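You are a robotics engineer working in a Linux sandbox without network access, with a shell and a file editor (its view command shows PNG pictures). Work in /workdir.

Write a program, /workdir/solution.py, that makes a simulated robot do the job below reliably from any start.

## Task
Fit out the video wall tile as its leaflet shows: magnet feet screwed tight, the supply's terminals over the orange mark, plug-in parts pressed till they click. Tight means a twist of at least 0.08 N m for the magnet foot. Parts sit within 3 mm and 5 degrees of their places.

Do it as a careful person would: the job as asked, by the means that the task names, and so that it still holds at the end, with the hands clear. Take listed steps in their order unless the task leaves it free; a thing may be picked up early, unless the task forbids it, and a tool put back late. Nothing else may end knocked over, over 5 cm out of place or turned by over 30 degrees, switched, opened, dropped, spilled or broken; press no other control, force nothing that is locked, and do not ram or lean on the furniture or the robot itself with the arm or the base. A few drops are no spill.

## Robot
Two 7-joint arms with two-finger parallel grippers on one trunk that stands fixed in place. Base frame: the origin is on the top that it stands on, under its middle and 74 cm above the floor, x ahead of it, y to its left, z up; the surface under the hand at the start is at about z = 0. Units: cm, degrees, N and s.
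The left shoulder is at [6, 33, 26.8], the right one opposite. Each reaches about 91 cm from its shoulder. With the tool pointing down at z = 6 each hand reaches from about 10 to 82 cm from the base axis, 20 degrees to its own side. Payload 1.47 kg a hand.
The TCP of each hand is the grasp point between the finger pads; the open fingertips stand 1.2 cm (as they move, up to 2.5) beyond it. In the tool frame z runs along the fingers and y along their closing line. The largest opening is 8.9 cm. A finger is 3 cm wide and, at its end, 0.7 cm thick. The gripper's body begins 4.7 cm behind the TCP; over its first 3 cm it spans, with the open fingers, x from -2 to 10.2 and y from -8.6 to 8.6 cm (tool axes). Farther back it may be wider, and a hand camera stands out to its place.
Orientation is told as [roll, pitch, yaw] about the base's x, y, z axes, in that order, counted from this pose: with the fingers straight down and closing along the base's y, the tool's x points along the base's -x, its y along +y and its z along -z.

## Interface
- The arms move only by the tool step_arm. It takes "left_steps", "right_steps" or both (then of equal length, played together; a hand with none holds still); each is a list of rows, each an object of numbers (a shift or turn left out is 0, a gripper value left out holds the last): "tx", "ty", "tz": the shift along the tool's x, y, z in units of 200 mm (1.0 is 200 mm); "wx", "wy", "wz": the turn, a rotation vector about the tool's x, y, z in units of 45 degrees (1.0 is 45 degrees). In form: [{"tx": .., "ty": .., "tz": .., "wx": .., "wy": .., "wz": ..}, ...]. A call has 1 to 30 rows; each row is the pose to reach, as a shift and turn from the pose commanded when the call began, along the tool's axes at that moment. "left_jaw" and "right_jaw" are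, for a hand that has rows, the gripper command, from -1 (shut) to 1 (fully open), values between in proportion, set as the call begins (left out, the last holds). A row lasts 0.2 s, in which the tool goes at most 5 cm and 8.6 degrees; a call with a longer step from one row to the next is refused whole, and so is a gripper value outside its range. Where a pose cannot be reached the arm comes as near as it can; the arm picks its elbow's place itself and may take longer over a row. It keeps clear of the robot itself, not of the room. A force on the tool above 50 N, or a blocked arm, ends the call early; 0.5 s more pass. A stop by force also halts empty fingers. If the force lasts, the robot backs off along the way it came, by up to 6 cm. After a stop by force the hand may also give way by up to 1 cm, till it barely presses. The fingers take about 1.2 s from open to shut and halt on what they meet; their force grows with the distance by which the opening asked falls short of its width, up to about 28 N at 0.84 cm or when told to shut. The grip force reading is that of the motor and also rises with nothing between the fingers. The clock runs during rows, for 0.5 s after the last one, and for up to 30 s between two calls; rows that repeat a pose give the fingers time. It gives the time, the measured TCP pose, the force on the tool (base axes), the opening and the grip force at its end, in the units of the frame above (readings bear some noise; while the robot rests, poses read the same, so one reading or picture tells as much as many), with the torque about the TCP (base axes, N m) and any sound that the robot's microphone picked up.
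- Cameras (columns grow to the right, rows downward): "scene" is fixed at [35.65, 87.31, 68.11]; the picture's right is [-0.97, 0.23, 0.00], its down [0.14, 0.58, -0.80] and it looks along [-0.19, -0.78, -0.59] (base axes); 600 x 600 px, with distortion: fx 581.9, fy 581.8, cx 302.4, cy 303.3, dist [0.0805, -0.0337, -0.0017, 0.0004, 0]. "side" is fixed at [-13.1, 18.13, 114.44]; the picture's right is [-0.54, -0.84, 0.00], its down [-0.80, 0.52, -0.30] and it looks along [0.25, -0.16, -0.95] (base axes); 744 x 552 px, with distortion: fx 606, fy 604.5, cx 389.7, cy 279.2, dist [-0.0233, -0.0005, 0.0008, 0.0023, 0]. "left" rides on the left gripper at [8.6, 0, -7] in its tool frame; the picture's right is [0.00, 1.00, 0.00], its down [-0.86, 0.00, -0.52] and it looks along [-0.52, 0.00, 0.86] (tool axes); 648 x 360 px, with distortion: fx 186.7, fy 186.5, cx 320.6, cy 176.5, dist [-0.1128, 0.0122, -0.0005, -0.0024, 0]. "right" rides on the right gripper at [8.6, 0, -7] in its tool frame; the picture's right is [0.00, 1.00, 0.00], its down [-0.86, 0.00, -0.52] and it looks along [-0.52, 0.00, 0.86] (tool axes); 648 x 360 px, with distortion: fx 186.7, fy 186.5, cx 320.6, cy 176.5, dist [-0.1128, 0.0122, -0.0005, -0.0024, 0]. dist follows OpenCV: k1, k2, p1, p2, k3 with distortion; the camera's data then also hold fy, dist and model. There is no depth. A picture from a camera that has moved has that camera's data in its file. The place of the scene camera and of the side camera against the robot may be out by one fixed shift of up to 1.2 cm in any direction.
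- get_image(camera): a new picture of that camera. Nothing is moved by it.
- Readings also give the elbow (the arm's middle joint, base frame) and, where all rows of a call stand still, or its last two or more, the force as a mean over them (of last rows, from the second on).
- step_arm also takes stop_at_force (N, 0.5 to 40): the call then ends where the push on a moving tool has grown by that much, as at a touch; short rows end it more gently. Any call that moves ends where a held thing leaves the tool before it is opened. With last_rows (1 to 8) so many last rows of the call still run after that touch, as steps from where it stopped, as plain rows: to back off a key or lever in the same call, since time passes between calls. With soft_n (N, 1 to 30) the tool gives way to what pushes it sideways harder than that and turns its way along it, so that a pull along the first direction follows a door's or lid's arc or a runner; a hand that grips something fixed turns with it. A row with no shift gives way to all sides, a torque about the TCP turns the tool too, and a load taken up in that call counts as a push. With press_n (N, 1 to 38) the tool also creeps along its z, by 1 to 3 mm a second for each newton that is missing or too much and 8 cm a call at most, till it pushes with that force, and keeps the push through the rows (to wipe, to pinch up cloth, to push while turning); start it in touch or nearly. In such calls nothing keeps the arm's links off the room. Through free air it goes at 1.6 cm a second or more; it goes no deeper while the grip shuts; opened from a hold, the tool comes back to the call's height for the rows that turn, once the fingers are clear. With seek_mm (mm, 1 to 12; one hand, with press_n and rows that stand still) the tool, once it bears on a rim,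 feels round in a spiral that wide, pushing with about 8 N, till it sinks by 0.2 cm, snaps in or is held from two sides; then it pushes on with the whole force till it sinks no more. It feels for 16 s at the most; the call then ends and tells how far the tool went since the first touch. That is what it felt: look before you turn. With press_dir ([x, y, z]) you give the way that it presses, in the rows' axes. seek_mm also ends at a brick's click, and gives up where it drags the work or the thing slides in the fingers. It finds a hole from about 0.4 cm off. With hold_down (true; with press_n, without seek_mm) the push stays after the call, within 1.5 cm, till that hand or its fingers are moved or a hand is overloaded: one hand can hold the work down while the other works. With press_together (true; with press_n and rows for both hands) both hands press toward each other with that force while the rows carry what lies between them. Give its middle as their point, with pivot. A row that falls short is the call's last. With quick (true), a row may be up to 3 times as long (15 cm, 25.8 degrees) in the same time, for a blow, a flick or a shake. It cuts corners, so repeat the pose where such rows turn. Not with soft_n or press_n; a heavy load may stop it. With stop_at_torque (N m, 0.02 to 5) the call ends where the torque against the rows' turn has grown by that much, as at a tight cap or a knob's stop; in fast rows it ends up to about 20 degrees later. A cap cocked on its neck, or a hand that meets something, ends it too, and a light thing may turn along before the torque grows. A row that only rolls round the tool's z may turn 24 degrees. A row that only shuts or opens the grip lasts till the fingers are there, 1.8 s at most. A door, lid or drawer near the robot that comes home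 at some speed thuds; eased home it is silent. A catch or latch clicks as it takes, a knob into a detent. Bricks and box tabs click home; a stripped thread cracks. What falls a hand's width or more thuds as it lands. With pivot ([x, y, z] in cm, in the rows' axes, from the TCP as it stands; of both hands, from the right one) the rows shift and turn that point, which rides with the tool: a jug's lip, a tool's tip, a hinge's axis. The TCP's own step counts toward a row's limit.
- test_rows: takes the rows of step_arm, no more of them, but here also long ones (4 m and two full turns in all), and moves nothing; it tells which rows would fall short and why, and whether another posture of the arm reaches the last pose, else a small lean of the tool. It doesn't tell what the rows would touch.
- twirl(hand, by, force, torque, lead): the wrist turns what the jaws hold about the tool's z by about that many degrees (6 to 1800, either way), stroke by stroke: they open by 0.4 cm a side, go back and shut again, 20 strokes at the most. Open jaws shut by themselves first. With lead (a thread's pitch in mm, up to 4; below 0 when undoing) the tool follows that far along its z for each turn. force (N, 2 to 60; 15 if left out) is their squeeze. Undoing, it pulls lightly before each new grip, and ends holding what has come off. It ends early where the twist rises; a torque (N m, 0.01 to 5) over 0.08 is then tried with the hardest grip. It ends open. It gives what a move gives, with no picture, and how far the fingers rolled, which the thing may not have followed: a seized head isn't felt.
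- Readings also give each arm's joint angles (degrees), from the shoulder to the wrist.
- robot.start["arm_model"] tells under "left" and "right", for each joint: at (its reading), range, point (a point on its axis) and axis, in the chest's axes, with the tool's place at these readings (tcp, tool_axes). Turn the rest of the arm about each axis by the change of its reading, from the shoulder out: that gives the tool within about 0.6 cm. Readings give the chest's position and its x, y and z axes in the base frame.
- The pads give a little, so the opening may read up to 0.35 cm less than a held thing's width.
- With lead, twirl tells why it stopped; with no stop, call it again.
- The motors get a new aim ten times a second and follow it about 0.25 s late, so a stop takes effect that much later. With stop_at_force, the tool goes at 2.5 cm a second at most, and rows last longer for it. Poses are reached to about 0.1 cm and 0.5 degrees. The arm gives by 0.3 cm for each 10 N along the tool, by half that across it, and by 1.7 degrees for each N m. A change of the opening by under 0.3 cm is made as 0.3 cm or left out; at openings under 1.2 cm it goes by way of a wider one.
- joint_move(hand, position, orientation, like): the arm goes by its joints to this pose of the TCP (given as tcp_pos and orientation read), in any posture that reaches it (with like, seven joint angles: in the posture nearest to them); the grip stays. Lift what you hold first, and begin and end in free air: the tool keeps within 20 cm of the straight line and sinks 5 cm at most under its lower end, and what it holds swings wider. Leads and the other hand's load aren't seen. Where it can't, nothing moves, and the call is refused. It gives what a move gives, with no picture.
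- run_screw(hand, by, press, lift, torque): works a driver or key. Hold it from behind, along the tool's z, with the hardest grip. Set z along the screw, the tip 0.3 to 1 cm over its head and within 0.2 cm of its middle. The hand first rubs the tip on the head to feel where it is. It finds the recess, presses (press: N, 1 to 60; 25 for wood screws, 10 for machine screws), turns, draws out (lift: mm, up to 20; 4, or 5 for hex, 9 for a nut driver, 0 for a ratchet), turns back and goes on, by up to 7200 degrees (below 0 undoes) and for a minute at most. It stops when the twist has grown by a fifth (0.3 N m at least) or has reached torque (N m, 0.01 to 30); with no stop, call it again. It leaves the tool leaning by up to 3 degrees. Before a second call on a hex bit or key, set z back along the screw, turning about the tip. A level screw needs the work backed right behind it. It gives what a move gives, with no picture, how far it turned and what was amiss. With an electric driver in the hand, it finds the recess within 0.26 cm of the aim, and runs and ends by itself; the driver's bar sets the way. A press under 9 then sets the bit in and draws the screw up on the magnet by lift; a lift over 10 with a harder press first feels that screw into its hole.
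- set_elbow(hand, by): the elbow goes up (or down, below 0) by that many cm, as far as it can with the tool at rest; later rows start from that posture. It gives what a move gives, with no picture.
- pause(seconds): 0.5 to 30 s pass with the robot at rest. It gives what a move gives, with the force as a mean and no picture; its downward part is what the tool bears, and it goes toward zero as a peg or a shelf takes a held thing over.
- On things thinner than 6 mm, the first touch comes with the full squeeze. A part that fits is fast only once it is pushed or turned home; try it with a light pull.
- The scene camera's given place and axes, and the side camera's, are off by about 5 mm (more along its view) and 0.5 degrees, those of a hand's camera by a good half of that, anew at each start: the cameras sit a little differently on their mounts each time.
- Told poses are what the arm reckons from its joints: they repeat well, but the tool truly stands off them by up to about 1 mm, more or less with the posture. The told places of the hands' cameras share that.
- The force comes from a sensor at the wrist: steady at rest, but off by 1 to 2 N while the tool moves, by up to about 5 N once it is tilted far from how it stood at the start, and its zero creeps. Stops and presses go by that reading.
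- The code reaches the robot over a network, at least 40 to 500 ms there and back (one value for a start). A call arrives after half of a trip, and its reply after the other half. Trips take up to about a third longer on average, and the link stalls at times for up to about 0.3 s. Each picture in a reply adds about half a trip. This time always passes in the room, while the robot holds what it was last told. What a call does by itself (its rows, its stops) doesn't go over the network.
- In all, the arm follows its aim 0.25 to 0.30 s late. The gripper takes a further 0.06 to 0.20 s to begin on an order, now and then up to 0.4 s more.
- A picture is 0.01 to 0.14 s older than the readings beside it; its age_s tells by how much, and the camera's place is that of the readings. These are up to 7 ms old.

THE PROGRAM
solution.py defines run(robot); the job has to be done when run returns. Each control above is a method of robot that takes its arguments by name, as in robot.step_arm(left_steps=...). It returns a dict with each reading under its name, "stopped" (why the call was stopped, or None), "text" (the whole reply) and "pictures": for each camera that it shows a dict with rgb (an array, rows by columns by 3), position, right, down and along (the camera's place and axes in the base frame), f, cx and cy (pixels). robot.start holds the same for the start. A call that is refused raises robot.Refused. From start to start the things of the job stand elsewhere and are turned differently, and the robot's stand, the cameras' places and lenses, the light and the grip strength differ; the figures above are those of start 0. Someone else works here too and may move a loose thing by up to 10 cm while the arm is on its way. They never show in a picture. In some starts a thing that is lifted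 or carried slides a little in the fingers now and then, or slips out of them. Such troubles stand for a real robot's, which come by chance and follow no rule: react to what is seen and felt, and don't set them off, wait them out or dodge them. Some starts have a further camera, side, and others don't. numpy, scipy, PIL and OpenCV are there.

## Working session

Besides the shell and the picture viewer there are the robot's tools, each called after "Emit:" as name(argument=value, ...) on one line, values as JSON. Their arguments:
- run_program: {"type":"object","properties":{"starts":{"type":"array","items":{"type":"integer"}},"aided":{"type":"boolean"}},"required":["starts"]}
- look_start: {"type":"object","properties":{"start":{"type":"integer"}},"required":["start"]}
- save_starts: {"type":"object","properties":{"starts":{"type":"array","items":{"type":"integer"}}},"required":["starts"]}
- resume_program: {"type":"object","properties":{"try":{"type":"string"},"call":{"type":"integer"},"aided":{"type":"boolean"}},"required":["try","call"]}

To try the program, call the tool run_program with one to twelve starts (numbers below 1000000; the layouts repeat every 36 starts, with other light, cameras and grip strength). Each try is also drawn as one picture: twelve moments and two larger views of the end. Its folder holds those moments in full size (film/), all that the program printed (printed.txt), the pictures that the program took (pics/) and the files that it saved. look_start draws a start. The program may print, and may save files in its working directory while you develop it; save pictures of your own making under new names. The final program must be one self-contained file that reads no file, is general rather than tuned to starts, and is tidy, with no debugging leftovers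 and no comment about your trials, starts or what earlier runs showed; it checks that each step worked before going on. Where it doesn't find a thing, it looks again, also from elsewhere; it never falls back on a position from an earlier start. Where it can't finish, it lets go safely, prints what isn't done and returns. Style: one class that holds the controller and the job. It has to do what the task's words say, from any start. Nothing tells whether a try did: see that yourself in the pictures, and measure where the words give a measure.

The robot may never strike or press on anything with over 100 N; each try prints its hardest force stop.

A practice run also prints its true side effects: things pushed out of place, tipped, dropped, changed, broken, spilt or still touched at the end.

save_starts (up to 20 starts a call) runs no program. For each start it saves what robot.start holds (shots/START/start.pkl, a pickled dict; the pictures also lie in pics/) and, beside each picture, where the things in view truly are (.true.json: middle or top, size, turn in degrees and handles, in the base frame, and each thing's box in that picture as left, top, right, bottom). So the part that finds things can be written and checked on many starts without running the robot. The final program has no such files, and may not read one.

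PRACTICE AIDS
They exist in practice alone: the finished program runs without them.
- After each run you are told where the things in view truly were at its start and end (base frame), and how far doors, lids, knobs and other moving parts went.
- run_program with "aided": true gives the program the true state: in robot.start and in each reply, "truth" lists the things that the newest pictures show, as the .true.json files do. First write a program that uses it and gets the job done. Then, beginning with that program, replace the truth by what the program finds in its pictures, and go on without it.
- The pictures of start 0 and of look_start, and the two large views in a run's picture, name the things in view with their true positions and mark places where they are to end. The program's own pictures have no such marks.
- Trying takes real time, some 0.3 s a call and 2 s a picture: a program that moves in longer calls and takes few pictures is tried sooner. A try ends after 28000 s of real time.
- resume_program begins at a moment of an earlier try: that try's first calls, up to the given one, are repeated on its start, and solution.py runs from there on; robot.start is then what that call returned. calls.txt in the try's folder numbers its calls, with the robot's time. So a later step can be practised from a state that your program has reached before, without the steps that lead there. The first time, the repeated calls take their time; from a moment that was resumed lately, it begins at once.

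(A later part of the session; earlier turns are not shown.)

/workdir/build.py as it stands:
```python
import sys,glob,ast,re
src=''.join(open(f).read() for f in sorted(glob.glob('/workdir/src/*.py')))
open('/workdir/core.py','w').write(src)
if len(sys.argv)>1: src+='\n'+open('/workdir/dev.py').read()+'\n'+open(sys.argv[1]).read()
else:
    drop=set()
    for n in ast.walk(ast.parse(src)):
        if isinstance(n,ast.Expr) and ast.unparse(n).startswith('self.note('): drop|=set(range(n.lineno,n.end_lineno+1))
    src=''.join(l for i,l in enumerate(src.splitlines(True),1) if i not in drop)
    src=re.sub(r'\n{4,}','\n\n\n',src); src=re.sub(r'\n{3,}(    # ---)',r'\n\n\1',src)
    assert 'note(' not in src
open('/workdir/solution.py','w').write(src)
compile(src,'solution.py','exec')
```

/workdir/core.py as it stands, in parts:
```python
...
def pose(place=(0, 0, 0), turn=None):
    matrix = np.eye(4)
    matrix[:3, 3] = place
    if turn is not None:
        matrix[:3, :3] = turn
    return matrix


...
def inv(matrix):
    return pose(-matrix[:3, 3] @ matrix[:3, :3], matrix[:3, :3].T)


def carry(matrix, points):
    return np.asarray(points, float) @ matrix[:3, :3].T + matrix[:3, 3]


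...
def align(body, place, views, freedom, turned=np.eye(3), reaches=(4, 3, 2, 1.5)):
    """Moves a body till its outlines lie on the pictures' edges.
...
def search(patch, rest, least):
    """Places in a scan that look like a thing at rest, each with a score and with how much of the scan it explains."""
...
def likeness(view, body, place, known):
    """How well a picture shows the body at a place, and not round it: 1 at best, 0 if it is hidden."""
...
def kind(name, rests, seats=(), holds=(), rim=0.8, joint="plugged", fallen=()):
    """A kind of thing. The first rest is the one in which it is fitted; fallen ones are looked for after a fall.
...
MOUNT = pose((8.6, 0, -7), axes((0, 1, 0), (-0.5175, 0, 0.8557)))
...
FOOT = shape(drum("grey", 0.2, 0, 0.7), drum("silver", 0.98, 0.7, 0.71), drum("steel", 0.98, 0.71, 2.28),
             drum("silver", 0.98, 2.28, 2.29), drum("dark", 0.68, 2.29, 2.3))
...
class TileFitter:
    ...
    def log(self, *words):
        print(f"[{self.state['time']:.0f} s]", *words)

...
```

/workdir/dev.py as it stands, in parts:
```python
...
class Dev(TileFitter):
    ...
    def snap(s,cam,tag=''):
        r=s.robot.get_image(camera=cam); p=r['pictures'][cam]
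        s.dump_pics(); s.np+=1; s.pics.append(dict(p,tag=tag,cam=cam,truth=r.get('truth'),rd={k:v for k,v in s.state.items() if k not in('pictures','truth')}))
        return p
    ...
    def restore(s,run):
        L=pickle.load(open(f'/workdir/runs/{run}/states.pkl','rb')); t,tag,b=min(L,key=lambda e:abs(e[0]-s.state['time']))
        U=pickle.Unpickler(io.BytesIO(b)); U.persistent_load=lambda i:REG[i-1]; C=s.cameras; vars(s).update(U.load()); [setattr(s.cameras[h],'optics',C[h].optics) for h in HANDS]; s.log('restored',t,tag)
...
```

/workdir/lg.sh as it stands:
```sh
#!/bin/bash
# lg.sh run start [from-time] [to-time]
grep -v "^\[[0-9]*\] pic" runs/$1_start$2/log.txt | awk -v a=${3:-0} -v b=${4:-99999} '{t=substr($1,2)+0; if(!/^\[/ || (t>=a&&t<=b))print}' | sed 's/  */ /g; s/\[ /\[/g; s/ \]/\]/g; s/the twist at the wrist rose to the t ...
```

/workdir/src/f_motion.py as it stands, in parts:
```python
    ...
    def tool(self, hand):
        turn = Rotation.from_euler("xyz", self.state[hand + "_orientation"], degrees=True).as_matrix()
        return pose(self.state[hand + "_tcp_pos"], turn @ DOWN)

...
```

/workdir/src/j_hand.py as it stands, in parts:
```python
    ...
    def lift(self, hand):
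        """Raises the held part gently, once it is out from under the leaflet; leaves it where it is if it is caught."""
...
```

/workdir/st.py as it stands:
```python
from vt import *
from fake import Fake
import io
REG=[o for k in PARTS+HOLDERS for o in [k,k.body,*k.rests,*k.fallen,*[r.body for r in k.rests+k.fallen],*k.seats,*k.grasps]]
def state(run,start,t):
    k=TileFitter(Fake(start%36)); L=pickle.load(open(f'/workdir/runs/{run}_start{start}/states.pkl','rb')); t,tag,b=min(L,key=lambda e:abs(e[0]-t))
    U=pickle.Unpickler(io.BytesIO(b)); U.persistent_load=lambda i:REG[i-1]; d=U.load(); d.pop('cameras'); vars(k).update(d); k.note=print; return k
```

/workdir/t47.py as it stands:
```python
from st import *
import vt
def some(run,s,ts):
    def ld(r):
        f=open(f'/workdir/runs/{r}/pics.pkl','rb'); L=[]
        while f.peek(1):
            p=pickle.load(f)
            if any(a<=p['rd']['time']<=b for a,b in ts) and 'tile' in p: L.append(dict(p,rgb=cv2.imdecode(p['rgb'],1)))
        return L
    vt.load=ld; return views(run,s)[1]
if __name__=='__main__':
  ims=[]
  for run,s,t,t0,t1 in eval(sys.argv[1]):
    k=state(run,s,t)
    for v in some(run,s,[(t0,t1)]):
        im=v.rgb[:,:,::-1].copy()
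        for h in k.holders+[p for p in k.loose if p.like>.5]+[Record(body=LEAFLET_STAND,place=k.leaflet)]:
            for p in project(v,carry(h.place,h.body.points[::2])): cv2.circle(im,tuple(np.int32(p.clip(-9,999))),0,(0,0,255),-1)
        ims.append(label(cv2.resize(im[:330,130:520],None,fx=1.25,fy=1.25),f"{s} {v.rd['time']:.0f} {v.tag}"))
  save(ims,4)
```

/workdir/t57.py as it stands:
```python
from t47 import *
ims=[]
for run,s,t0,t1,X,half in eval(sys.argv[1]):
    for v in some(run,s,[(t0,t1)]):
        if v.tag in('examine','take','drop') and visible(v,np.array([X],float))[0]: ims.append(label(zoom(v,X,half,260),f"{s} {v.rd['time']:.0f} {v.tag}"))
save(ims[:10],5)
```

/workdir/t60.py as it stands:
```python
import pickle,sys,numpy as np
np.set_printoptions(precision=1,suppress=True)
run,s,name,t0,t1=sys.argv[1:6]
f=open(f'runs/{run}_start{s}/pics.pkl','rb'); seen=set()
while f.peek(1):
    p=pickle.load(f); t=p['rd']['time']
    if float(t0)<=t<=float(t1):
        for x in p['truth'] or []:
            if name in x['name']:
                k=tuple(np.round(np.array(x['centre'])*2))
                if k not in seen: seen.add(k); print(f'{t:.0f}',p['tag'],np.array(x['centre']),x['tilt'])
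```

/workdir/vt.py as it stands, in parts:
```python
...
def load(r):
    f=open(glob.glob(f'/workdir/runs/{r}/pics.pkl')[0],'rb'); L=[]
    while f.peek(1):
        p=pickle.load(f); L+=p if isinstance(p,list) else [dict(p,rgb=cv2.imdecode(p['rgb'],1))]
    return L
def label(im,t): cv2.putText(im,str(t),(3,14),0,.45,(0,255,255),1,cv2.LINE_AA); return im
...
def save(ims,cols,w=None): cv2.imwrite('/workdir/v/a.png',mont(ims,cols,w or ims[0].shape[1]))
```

```bash
cd /workdir && cat > t61.py <<'E'
import pickle,glob,re,numpy as np
for d in sorted(glob.glob('runs/053_*')+glob.glob('runs/045_*')):
    T=[(int(m[1]),m[2]) for m in re.finditer(r'\[(\d+)\] turned (.*)',open(d+'/log.txt').read())]
    f=open(d+'/pics.pkl','rb')
    while f.peek(1):
        p=pickle.load(f); r=p['rd']
        if p['tag']=='sight' and p['held'].get(p['cam'],[''])[0]=='magnet foot':
            q=np.array(r[p['cam']+'_joint angles']); x=np.array(r[p['cam']+'_tcp_pos']); dist=np.hypot(x[0]-6,x[1]-(33 if p['cam']=='left' else -33))
            if abs(q[4])>60 or dist<28 or dist>72: print(d[5:],p['cam'],'%.0f'%dist,q.round(),[t[1][:22] for t in T if t[0]>r['time']][:1])
E
python3 t61.py; ./lg.sh 053 140 150 310 | grep -v probe | cut -c1-140; ./lg.sh 053 140 150 310 | grep probe | tail -3;  python3 t60.py 053 140 foot 230 900
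```

```text
045_start111 left 74 [ 54.  63.  -0.  42.  10.  67. 126.] ['2135.0 the twist at th']
045_start121 right 21 [ 48. -15. -56. 150. 161. -40. -82.] ['252.0 the arm has no r']
045_start122 right 28 [  46.  -26.   -4.  165.   -2.   41. -120.] ['2145.0 the twist at th']
045_start130 right 26 [-33. -30.  -6. 168.  -4.  42. -35.] ['2139.0 the twist at th']
053_start131 right 21 [ 44. -14. -53. 150. 163. -40. -85.] ['254.0 the arm has no r']
053_start137 right 21 [ 45. -14. -53. 150. 162. -40. -83.] ['252.0 the arm has no r']
053_start138 right 26 [-33. -30.  -6. 168.  -4.  42. -35.] ['2140.0 the twist at th']
[163] TRUE left [-0.41 -0.02 -0.05] tilt 1 0.14
[163] in hand [-0.03 0.03] 1.32 0.48 0.47
[170] rim 0.09
[235] turned 750.0 the grip shut on nothing 
[235] at [-0.01 0.14 -0.05]
[251] top left -0.39
[253] foot: it is not in its seat
[253] -- foot
[265] measured 1 [26.83 1.2 3.22] [0.8 0.79 0.78] TILTED 59.68
[276] measured 1 [26.83 1. 2.89] [0.93 0.86 0.71] 90.0
[276] shove left drag [0. 8. 0.] -11.75 [0. 0. -1.]
[304] shoved [-0.06 0.03 -0.51]
[306] foot: the fingers had no room to take it
[306] -- foot
[176] probe [0. 0.] [-0.08 -0.02] 0.25 0.25
258 examine [22.6 37.4  1.2] 0
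258 examine [13.8 10.3  1.2] 0
258 examine [2.8 6.7 1. ] 90
258 examine [13.4 -2.3  1.2] 0
```

```bash
cd /workdir && cat > t62.py <<'E'
import glob,re,sys,numpy as np
for d in sorted(sum([glob.glob(f'runs/{r}_*') for r in sys.argv[1:]],[])):
    L=[l for l in open(d+'/log.txt') if '] pic' not in l]; kind=''
    for i,l in enumerate(L):
        if '] -- ' in l: kind=l.split('-- ')[1].strip()
        if 'in hand' in l and 'TRUE' in L[i-1]:
            f=lambda s:np.array(re.search(r'\[([-\d. ]+)\]',s[s.index(']')+1:])[1].split(),float)
            t,e=f(L[i-1]),f(l); tilt=L[i-1].split('tilt')[1].split()
            if np.abs(t).max()>.25 or np.abs(e).max()>.2 or abs(float(tilt[0])-float(tilt[1]))>4:
                n=[x for x in L[i+1:i+40]]; k=next((j for j,x in enumerate(n) if 'probe' not in x and 'rim' not in x and '  >' not in x),0)
                print(d[5:8],d[14:],l.split()[0],kind[-6:],t,tilt[0],'est',e,*l.split(']')[-1].split(),'|',k-1,n[k].split('] ',1)[1].strip()[:34])
E
python3 t62.py 045 053 | sed 's/  */ /g' | head -40; python3 - <<'E'
from t47 import *
ims=[]
for v in some('053',140,[(130,165)]):
    if v.tag in('take','sight'): ims.append(label(cv2.resize(v.rgb[130:330,220:420,::-1],None,fx=2.2,fy=2.2),f"{v.rd['time']:.0f} {v.tag}"))
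for v in some('053',141,[(140,200)]):
    if v.tag in('sight',): ims.append(label(cv2.resize(v.rgb[130:330,220:420,::-1],None,fx=2.2,fy=2.2),f"141 {v.rd['time']:.0f} {v.tag}"))
save(ims,3)
E
./lg.sh 053 140 100 163 | cut -c1-140
```

```text
045 108 [2005] ng pin [-0.27 -0.01 0.27] 3 est [-0.03 -0.01] -3.37 0.52 0.58 | 1 push [-3.6 -2.7 20.9] -0.08 [-0.0
045 111 [1868] e lock [ 0.07 -0. -0.27] 4 est [-0.15 -0. ] 4.23 0.6 0.75 | 14 side lock: it does not go into its
045 113 [414] t foot [-0.27 -0.06 0.26] 1 est [0.02 0. ] 2.05 0.79 0.81 | 1 turned 2143.0 the twist at the wri
045 113 [1316] supply [-0.12 -0.07 0.55] 0 est [0.04 0.09] 2.79 0.5 0.59 | 1 push [-2.5 -2.2 23.4] 0.68 [ 0.03
045 113 [1817] e lock [ 0.11 0.04 -0.27] 5 est [-0.21 -0.01] 4.49 0.57 0.71 | 14 side lock: it does not go into its
045 119 [874] t foot [ 0.08 0.04 -0.6 ] 0 est [-0.44 0.02] 0.3 0.7 0.7 | 0 magnet foot: it does not meet its 
045 119 [888] t foot [ 0.31 0.05 -0.32] 1 est [-0.01 0.01] -1.85 0.56 0.56 | 0 magnet foot: it does not meet its 
045 119 [902] t foot [ 0.26 -0.03 -0.37] 1 est [-0.02 0. ] -0.89 0.62 0.64 | 0 magnet foot: it does not meet its 
045 121 [371] t foot [-0.09 0.05 -0.42] 13 est [-0.04 0.02] -12.12 0.5 0.8 | -1 magnet foot: it has turned in the 
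045 121 [1034] t foot [-0.07 0.08 0.32] 0 est [0.18 0.01] 1.51 0.72 0.67 | 1 turned 252.0 the arm has no room f
045 122 [1090] t foot [ 0.08 -0.05 0.09] 5 est [ 0. -0.01] 2.73 0.73 0.72 | 5 turned 2145.0 the twist at the wri
045 124 [2047] e lock [ 0.26 -0.01 -0.49] 4 est [-0.24 -0.01] 1.54 0.7 0.74 | 4 push [-4.5 4.4 38.9] 0.34 [-0.08
045 126 [928] t foot [0.13 0.04 0.72] 4 est [-0.09 -0.01] 1.7 0.35 0.35 | 0 magnet foot: it does not meet its 
045 126 [947] t foot [0.24 0.14 0.69] 4 est [-0.02 -0.02] 1.99 0.26 0.27 | 0 magnet foot: it does not meet its 
045 126 [964] t foot [0.22 0.13 0.75] 4 est [ 0.17 -0.01] 10.24 0.22 0.24 | 0 magnet foot: it does not meet its 
045 126 [2798] e lock [ 0.14 0.01 -0.59] 1 est [-0.32 0. ] -3.13 0.69 0.81 | 1 push [-2. -1.2 38.4] 0.53 [-0.01
045 127 [1472] e lock [ 0.18 -0.06 -0.04] 5 est [ 0.09 -0. ] -0.51 0.65 0.65 | 1 push [-2.8 -0.3 22.8] snap 0.05 [-
045 128 [1763] outlet [ 0.02 -0.07 0.28] 0 est [ 0.18 -0.01] 0.65 0.6 0.6 | 1 push [-1.9 -1.7 31.7] snap -0.07 [
045 128 [1887] e lock [ 0.27 -0.01 -0.17] 1 est [ 0.05 -0.01] -0.34 0.73 0.7 | 1 push [-1.3 -2.8 17.5] snap 0.13 [ 
045 128 [2844] handle [ 0.02 -0.01 -0.35] 1 est [-0.01 0.06] -0.45 0.81 0.84 | 1 push [-2.8 1.9 21.6] snap 0.15 [-
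045 130 [1645] e lock [ 0.23 0.08 -0.35] 3 est [ 0.02 -0. ] -4.43 0.69 0.79 | 1 push [-3.9 -0.8 37.2] 0.31 [-0.03
053 131 [855] t foot [-0.16 0.06 0.63] 1 est [ 0.18 -0.01] 5.75 0.53 0.71 | 1 turned 2153.0 the twist at the wri
053 131 [2320] supply [-0.16 -0.01 0.97] 1 est [0.02 0.21] -1.7 0.49 0.51 | 0 power supply: it does not meet its
053 132 [1971] e lock [ 0.45 -0. 0.08] 4 est [ 0.24 -0.02] -4.45 0.82 0.94 | 1 push [ 0.6 -1.5 26.2] snap -0.01 [
053 132 [2123] ng pin [-0.16 0.01 0.28] 1 est [-0.01 0.01] -3.93 0.49 0.66 | 1 push [-0.5 1.5 21.5] -0.05 [0. 
053 134 [2396] e lock [ 0.3 0. -0.13] 4 est [ 0.16 -0.01] 1.59 0.67 0.75 | 1 push [-2.4 3.4 24.1] snap 0.16 [-
053 134 [2506] e lock [ 0.26 -0.04 -0.51] 2 est [-0.1 0.02] 2.86 0.81 0.85 | 1 push [-1.1 -3.3 37.7] 0.38 [ 0.01
053 134 [3058] handle [ 0.16 0.02 -0.35] 0 est [0.07 0.09] -2.29 0.83 0.79 | 1 push [-2.9 1.9 23. ] snap 0.17 [0
053 135 [1144] t foot [ 0.6 -0.08 0.33] 4 est [ 0.06 -0. ] -1.81 0.18 0.19 | 10 at [0. 0. 0.53]
053 136 [839] t foot [-0.18 -0.19 0.73] 3 est [ 0.31 -0.02] 4.74 0.36 0.41 | 2 turned 991.0 the grip shut on noth
053 136 [1771] e lock [ 0.25 -0. -0.35] 2 est [0.05 0.01] -2.59 0.72 0.82 | 1 push [ 1. 0.9 16.8] snap 0.11 [ 
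053 137 [2384] e lock [ 0.25 -0.01 -0.34] 2 est [-0.06 0.04] -0.88 0.89 0.86 | 1 push [-3.6 0.2 37.6] 0.15 [ 0. 
053 138 [2028] e lock [ 0.25 0.02 -0.98] 1 est [-0.41 0. ] -5.36 0.79 0.71 | 0 side lock: it does not meet its so
053 139 [2189] e lock [ 0.16 0.14 -0.31] 5 est [-0.07 -0. ] 3.9 0.81 0.81 | 2 push [-2.8 -3.5 30.3] snap 0.08 [ 
053 139 [2305] ng pin [-0.11 0.08 0.31] 2 est [-0.03 0.01] -3.39 0.61 0.67 | 1 push [-2. 1.7 21.5] -0.07 [-0.0
053 139 [2538] ng pin [-0.31 -0.12 0.28] 1 est [-0.1 -0. ] -1.89 0.71 0.71 | 1 push [-1.7 3.3 21.6] -0.16 [-0.0
053 140 [163] t foot [-0.41 -0.02 -0.05] 1 est [-0.03 0.03] 1.32 0.48 0.47 | 1 turned 750.0 the grip shut on noth
053 140 [2509] t foot [-0.02 -0.03 0.13] 7 est [-0.05 0.04] 5.81 0.46 0.43 | 14 magnet foot: it does not go into i
053 140 [2604] t foot [ 0. -0.06 0.4 ] 1 est [ 0.25 -0. ] 3.06 0.5 0.59 | 1 turned 2135.0 the twist at the wri
053 141 [2897] e lock [ 0.2 0. -0.54] 2 est [-0.19 0.01] -2.77 0.53 0.61 | 2 push [-3.1 -2.2 37.8] 0.38 [-0.01
[108] measured 0 [56.66 19.11 1.1] [1.73 1.73 1.04] 0.0
[133] take left fit 1.96 3.46 [0.35 0.] 0.83 0.0
[163] TRUE left [-0.41 -0.02 -0.05] tilt 1 0.14
[163] in hand [-0.03 0.03] 1.32 0.48 0.47
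```

View /workdir/v/a.png

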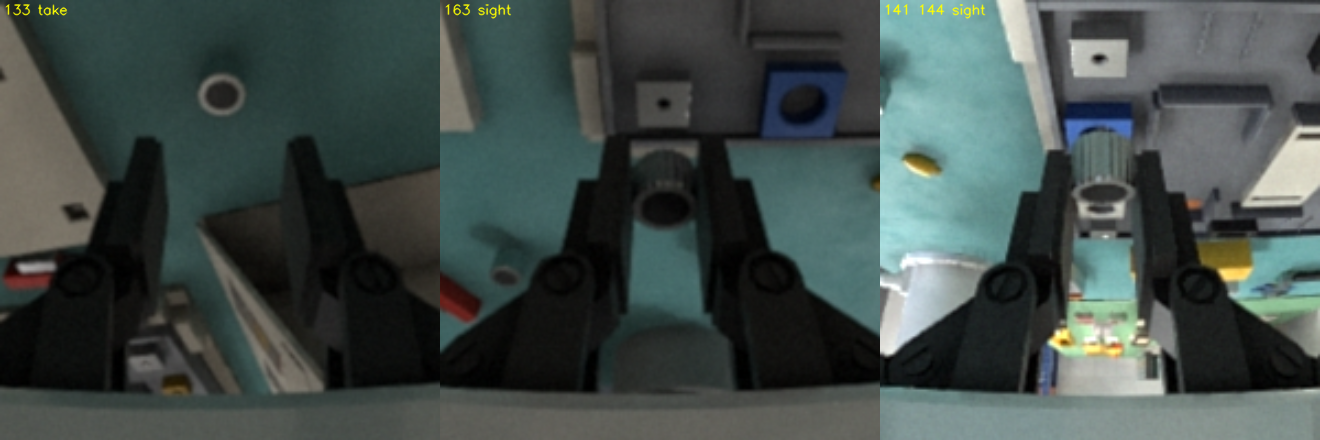

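```bash
cd /workdir && export OMP_NUM_THREADS=1; cat > t63.py <<'E'
from t47 import *
import re
k=None; R=[]
for run,s in [('053',s) for s in range(131,143)]:
    ts=[(int(m[1]),m[2]) for m in re.finditer(r'\[(\d+)\] take (.*)',open(f'runs/{run}_start{s}/log.txt').read())]
    for v in some(run,s,[(t-1,t+1) for t,_ in ts]):
        if v.tag!='take': continue
        c=v.tool[:3,3]+6*v.tool[:3,2]; t=min(v.truth,key=lambda t:np.linalg.norm(t['centre']-c))
        if t['name']=='magnet foot' and t['tilt']<3 and np.linalg.norm((t['centre']-c)[:2])<1:
            P=pose(np.array(t['centre'])*(1,1,0)); out=[]
            Q,sup=align(FOOT,P,[v],(.3,.3,0,0,0,0)); e=(Q-P)[:3,3]@v.tool[:3,:2]; R.append(e)
            if np.abs(e).max()>.14: print(s,int(v.rd['time']),v.hand,e.round(2),round(sup,2),'like',round(likeness(v,FOOT,P,[]),2),round(likeness(v,FOOT,Q,[]),2),'mount',((v.mount if hasattr(v,'mount') else inv(v.tool)@v.camera)-MOUNT)[:3,3].round(2))
print(len(R),np.mean(R,0),np.std(R,0))
E
python3 t63.py
```

```text
132 109 left [-0.01  0.26] 0.75 like 0.64 0.82 mount [ 0.  0. -0.]
132 585 right [-0.14  0.03] 0.7 like 0.7 0.74 mount [0.31 0.03 0.37]
133 343 left [-0.23  0.06] 0.76 like 0.61 0.78 mount [-0. -0.  0.]
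136 738 left [0.07 0.19] 0.74 like 0.7 0.82 mount [-0.11 -0.13  0.3 ]Traceback (most recent call last):
  File "/workdir/t63.py", line 8, in <module>
    c=v.tool[:3,3]+6*v.tool[:3,2]; t=min(v.truth,key=lambda t:np.linalg.norm(t['centre']-c))
                                     ~~~^^^^^^^^^^^^^^^^^^^^^^^^^^^^^^^^^^^^^^^^^^^^^^^^^^^^
ValueError: min() iterable argument is empty
```

```bash
cd /workdir && export OMP_NUM_THREADS=1; cat > t64.py <<'E'
import pickle,glob,numpy as np
from core import MOUNT
np.set_printoptions(precision=2,suppress=True,linewidth=200)
for d in sorted(glob.glob('runs/053_*')):
    f=open(d+'/pics.pkl','rb'); M={'left':[],'right':[]}
    while f.peek(1):
        p=pickle.load(f)
        if 'mount' in p: M[p['cam']].append((p['tag'],p['rd'][p['cam']+'_width']>8.83,(p['mount']-MOUNT)[:3,3]))
    out=d[-3:]
    for h,L in M.items():
        n=0; errs=[]; used=[]
        for tag,o,m in L:
            if tag in('take','sight','hand_over') and n<3: used.append(n)
            if o:
                if 0<n<5: errs.append(np.linalg.norm(m-L[-1][2]))
                n+=1
        out+=f' {h[0]} {np.array(errs)} fin {np.linalg.norm(L[-1][2]):.2f} used@{sorted(set(used))}'
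    print(out)
E
python3 t64.py; ./lg.sh 053 141 560 700 | grep -v probe | cut -c1-130;  python3 t60.py 053 141 foot 600 1600
```

```text
131 l [0.06 0.05 0.04 0.02] fin 0.61 used@[] r [0.03 0.02 0.01 0.01] fin 0.48 used@[]
132 l [0.07 0.03 0.03 0.02] fin 0.39 used@[0] r [0.01 0.01 0.02 0.01] fin 0.48 used@[]
133 l [0.03 0.04 0.02 0.01] fin 0.42 used@[0, 2] r [0.05 0.01 0.01 0.  ] fin 0.24 used@[]
134 l [0.01 0.01 0.02 0.02] fin 0.46 used@[] r [0.02 0.02 0.01 0.01] fin 0.47 used@[]
135 l [0.08 0.06 0.04 0.02] fin 0.53 used@[0, 2] r [0.03 0.01 0.01 0.  ] fin 0.15 used@[]
136 l [0.01 0.02 0.01 0.  ] fin 0.34 used@[] r [0.02 0.01 0.01 0.01] fin 0.21 used@[]
137 l [0.02 0.02 0.01 0.01] fin 0.17 used@[] r [0.02 0.01 0.01 0.  ] fin 0.37 used@[]
138 l [0.03 0.02 0.02 0.01] fin 0.48 used@[1] r [0.01 0.01 0.01 0.  ] fin 0.46 used@[]
139 l [0.02 0.01 0.02 0.01] fin 0.24 used@[] r [0.05 0.02 0.01 0.  ] fin 0.05 used@[]
140 l [0.03 0.01 0.01 0.01] fin 0.40 used@[0] r [0.03 0.01 0.01 0.01] fin 0.23 used@[]
141 l [0.04 0.02 0.03 0.02] fin 0.14 used@[0, 2] r [0.01 0.02 0.02 0.01] fin 0.46 used@[]
142 l [0.02 0.   0.   0.  ] fin 0.36 used@[0, 2] r [0.02 0.02 0.01 0.01] fin 0.37 used@[]
[572] turned 2135.0 tight 
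[572] at [-0.1 -0.12 -0.03]
[575] foot fitted
[575] -- foot
[590] measured 0 [12.39 22.91 1.15] [1.58 1.58 0.99] 0.0
[608] take left move 1.96 3.46 [0.06 0.] 0.73 4.05
[633] no travel left True [63.27 28.98 -0.05 93.52 1.25 80.47 2.65]
[633] foot: there is no free way for the arm
[638] foot: it is caught
[638] -- foot
[650] measured 3 [34.97 4.46 3.35] [0.98 0.93 0.91] 37.39
[659] measured 3 [34.96 4.45 3.35] [0.86 0.78 0.77] 37.39
[675] take left move 1.96 3.46 [0.07 2.22] 0.08 1.76
[675] foot: it is no longer where it was
[675] -- foot
[690] measured 0 [14.61 6.33 1.15] [1.69 1.09 1.09] 0.0
608 take [26.3 11.1  3.9] 0
608 take [12.3 22.9  1.2] 0
608 take [46.5 11.2  3.9] 0
608 take [14.6  6.4  1.2] 0
643 examine [34.9  4.4  3.4] 39
736 sight [46.6 -9.1  7.3] 0
906 examine [46.6 -9.1  3.9] 0
```

```bash
cd /workdir && export OMP_NUM_THREADS=1; awk '$2>=605 && $2<=645' runs/053_start141/calls.txt | tr '\n' ';'; echo; ./lg.sh 053 141 1215 1700 | grep -v "probe\|TRUE\|--" | cut -c1-100 | head -24; python3 t57.py "[('053',141,640,676,(34.9,4.4,3.4),4.5),('053',141,1215,1345,(34.9,4.4,3.4),6)]"
```

```text
158 606.1 s joint_move;159 606.5 s test_rows;160 607.8 s pause;161 608.3 s get_image;162 609.6 s step_arm;163 613.1 s step_arm;164 614.8 s step_arm;165 617.1 s step_arm;166 619.4 s step_arm;167 621.3 s step_arm;168 623.0 s joint_move;169 624.0 s joint_move;170 625.2 s joint_move;171 626.7 s joint_move;172 628.3 s joint_move;173 630.9 s joint_move;174 633.0 s joint_move;175 634.3 s step_arm;176 635.7 s step_arm;177 637.6 s step_arm;178 639.4 s joint_move;179 641.4 s step_arm;180 642.8 s pause;181 643.2 s get_image;
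[1215] foot: it had to be searched for
[1215] foot: no camera gets a view of it
[1256] measured 1 [26.56 -9. 3.72] [0.94 0.92 0.89] TILTED 126.67
[1266] measured 1 [26.41 -9.4 3.48] [0.94 0.93 0.83] TILTED 124.48
[1266] shove left push [-0. -8. 0.] -13.6 [0. 0.71 -0.71]
[1315] shoved [-0.05 -1.71 0.35]
[1317] foot: the fingers had no room to take it
[1331] measured 1 [26.05 -9.22 3.52] [0.9 0.89 0.89] TILTED 104.86
[1338] measured 1 [26.13 -9.24 3.68] [0.84 0.82 0.8] TILTED 124.82
[1338] shove right push [-8. 0. 0.] -18.19 [0. 0. -1.]
[1404] shoved [-7.69 -0.04 0.49]
[1406] foot: the fingers had no room to take it
[1419] measured 3 [18.45 -9.13 1.13] [0.04 0.03 0.02] 7.22
[1419] foot: it is not where it was thought to be
[1433] measured 1 [26.44 -9.6 2.86] [1.05 0.89 0.89] 90.0
[1443] measured 1 [26.48 -9.59 2.93] [0.98 0.95 0.88] 90.0
[1443] shove left drag [-0. -8. 0.] -14.38 [0. 0. -1.]
[1482] shoved [-0.04 -0.02 -0.43]
[1484] foot: the fingers had no room to take it
[1589] traced [35.1 4.1 3.6 0.61] [14. 24.3 1. 0.52]
[1589] foot: it had to be searched for
[1600] measured 1 [26.63 -9.09 3.62] [0.93 0.9 0.88] TILTED 125.68
[1610] measured 1 [26.36 -8.78 2.92] [1.03 0.83 0.78] 90.0
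[1610] shove right drag [-8. 0. 0.] -13.15 [0. 0. -1.]
```

View /workdir/v/a.png

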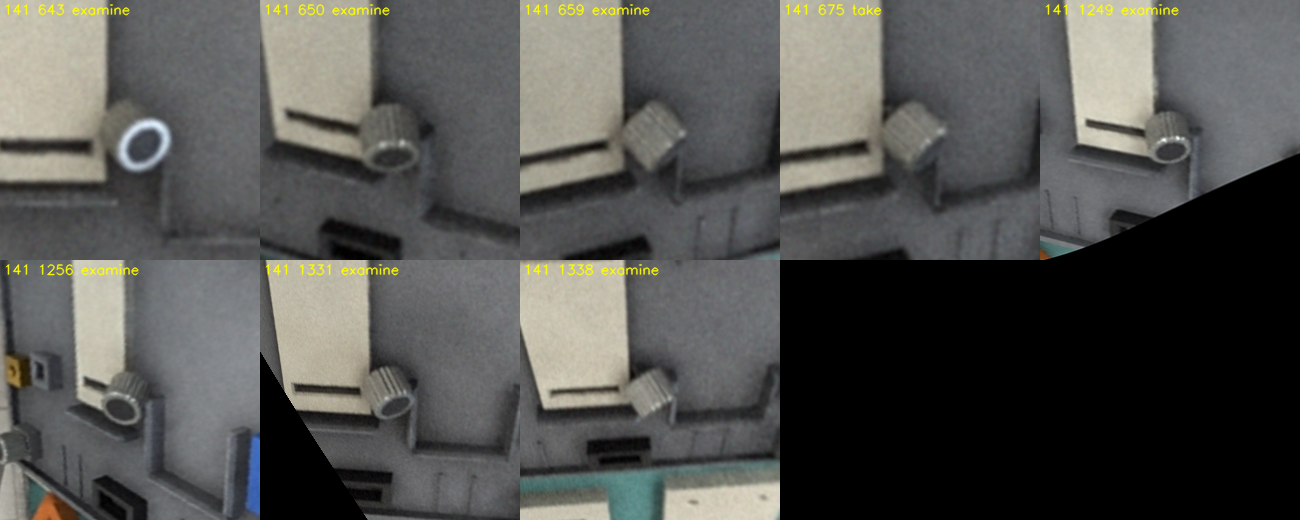

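```bash
cd /workdir && ./lg.sh 053 141 1640 1900 | grep -v "probe\|TRUE\|--" | cut -c1-100 | head -12; cat > job6.py <<'E'
def run(robot):
    r=robot.start; s=Dev(robot); s.log(r['text'][:900]); s.restore('053_start141'); s.verbose=True
    h='left'; s.snap(h); s.log(s.tool(h)[:3,3],s.tool(h)[:3,2],[t['centre'] for t in s.pics[-1]['truth'] if 'foot' in t['name']], carry(s.tool(h)@s.held[h].in_hand,FOOT.middle))
    s.held[h].asked=0
    try: s.lift(h)
    except Setback as e: s.log(e)
E
python3 build.py job6.py
```

```text
[1651] measured 1 [26.45 -9.45 3.38] [0.82 0.82 0.82] TILTED 109.16
[1659] measured 1 [26.43 -9.46 3.55] [0.82 0.76 0.76] TILTED 131.25
[1697] take right give 0.4 0.76 [0.82 0.3] 0.41 6.85
[1703] stuck [0.01 0.01 -0.27] 0.27 [0.5 -0.8 0.3] 0.75 stopped in row 13 (right hand): the force on
[1704] foot: the fingers did not get hold of it
[1719] measured 1 [35.06 4.42 3.46] [1.27 1.26 1.26] TILTED 43.13
[1728] measured 3 [35.07 4.43 3.44] [1.04 1. 1.] 42.0
[1746] take right fit 1.96 2.32 [0.15 1.77] 0.4 5.54
[1772] in hand [-0.04 0.] -0.91 0.62 0.68
[1779] rim -0.02
```

Emit:
resume_program(try="053_start141", call=174, aided=true)

```text
start 141: the program crashed; ended at 635 s after 3 calls; force stops 0; side effects: tile frame is still touched; tile magnet is still touched; picture: runs/056_start141/film.png
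truly, at the start (base frame, cm): power supply middle [20.5, -33.0, 1.5], turned -83.0 degrees; hub cover middle [36.0, -25.1, 1.5], turned -171.0 degrees; magnet foot middle [16.7, 38.4, 1.2], turned 125.0 degrees; magnet foot middle [12.3, 22.9, 1.2], turned -110.0 degrees; magnet foot middle [45.8, 39.7, 1.2], turned 94.0 degrees; magnet foot middle [14.6, 6.4, 1.2], turned -93.0 degrees; locating pin middle [17.3, 15.1, 0.7], turned 0.0 degrees; locating pin middle [13.8, -2.9, 0.7], turned 130.0 degrees; side lock middle [18.4, 30.6, 0.8], turned -167.0 degrees; side lock middle [31.2, 42.2, 0.8], turned 60.0 degrees; power inlet middle [32.1, -39.1, 1.4], turned 111.0 degrees; power outlet middle [43.6, -37.0, 1.4], turned 91.0 degrees; carrying handle middle [48.8, 21.1, 0.7], turned 53.0 degrees; hub board middle [56.2, -36.6, 0.9], turned -171.0 degrees; receiving card middle [53.5, -46.3, 0.8], turned 162.0 degrees; tile leaflet middle [62.4, 1.0, 13.3], turned -90.0 degrees
truly, at the end (base frame, cm): power supply middle [20.5, -33.0, 1.5], turned -83.0 degrees; hub cover middle [36.0, -25.1, 1.5], turned -171.0 degrees; magnet foot middle [26.3, 11.2, 3.9], turned -123.0 degrees; magnet foot middle [34.8, 4.6, 3.7], turned -114.0 degrees; magnet foot middle [46.5, 11.2, 3.9], turned -120.0 degrees; magnet foot middle [14.6, 6.4, 1.2], turned -93.0 degrees; locating pin middle [17.3, 15.1, 0.7], turned 0.0 degrees; locating pin middle [13.8, -2.9, 0.7], turned 130.0 degrees; side lock middle [18.4, 30.6, 0.8], turned -167.0 degrees; side lock middle [31.2, 42.2, 0.8], turned 60.0 degrees; power inlet middle [32.1, -39.1, 1.4], turned 111.0 degrees; power outlet middle [43.6, -37.0, 1.4], turned 91.0 degrees; carrying handle middle [48.8, 21.1, 0.7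], turned 53.0 degrees; hub board middle [56.2, -36.6, 0.9], turned -171.0 degrees; receiving card middle [53.5, -46.3, 0.8], turned 162.0 degrees; video wall tile middle [36.4, 1.1, 2.2], turned -90.0 degrees
Traceback (most recent call last):
  File "solution.py", line 2071, in run
    h='left'; s.snap(h); s.log(s.tool(h)[:3,3],s.tool(h)[:3,2],[t['centre'] for t in s.pics[-1]['truth'] if 'foot' in t['name']], carry(s.tool(h)@s.held[h].in_hand,FOOT.middle))
                                                                                                                                                  ^^^^^^^^^^^^^^^^^
AttributeError: 'NoneType' object has no attribute 'in_hand'
```

```bash
cd /workdir && cut -c1-330 runs/056_start141/log.txt | head -30
```

```text
[633] time: 633.0
left_tcp_pos: [33.69, 6.63, 5.51]
left_orientation: [6.7, 26.2, 126.6]
left_wrist_force: [30.9, -7.7, 10.0]
left_moment: [-0.39, -0.64, 0.19]
left_width: 2.0
left_gripper_force: 28.2
left_joint angles: [137.3, -15.6, -87.4, 156.7, 74.9, -6.0, -84.6]
left_elbow: [15.2, 34.29, 55.09]
right_tcp_pos: [23.06, -62.44, 38.84]
right_orientation: [0.1, 0.0, 119.8]
right_wrist_force: [0.8, -0.1, -0.2]
right_moment: [0.0, 0.13, 0.01]
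right_width: 8.85
right_gripper_force: 0.1
right_joint angles: [-60.4, -25.3, 0.4, 114.9, 0.1, 90.4, 0.1]
right_elbow: [2.19, -26.19, 55.51]
chest position: [0.0, -0.01, 26.8]
chest axes: [[1.0, 0.0, 0.0001], [0.0, 1.0, 0.0], [-0.0001, 0.0, 1.0]]
[633] restored 637.6 advance
```

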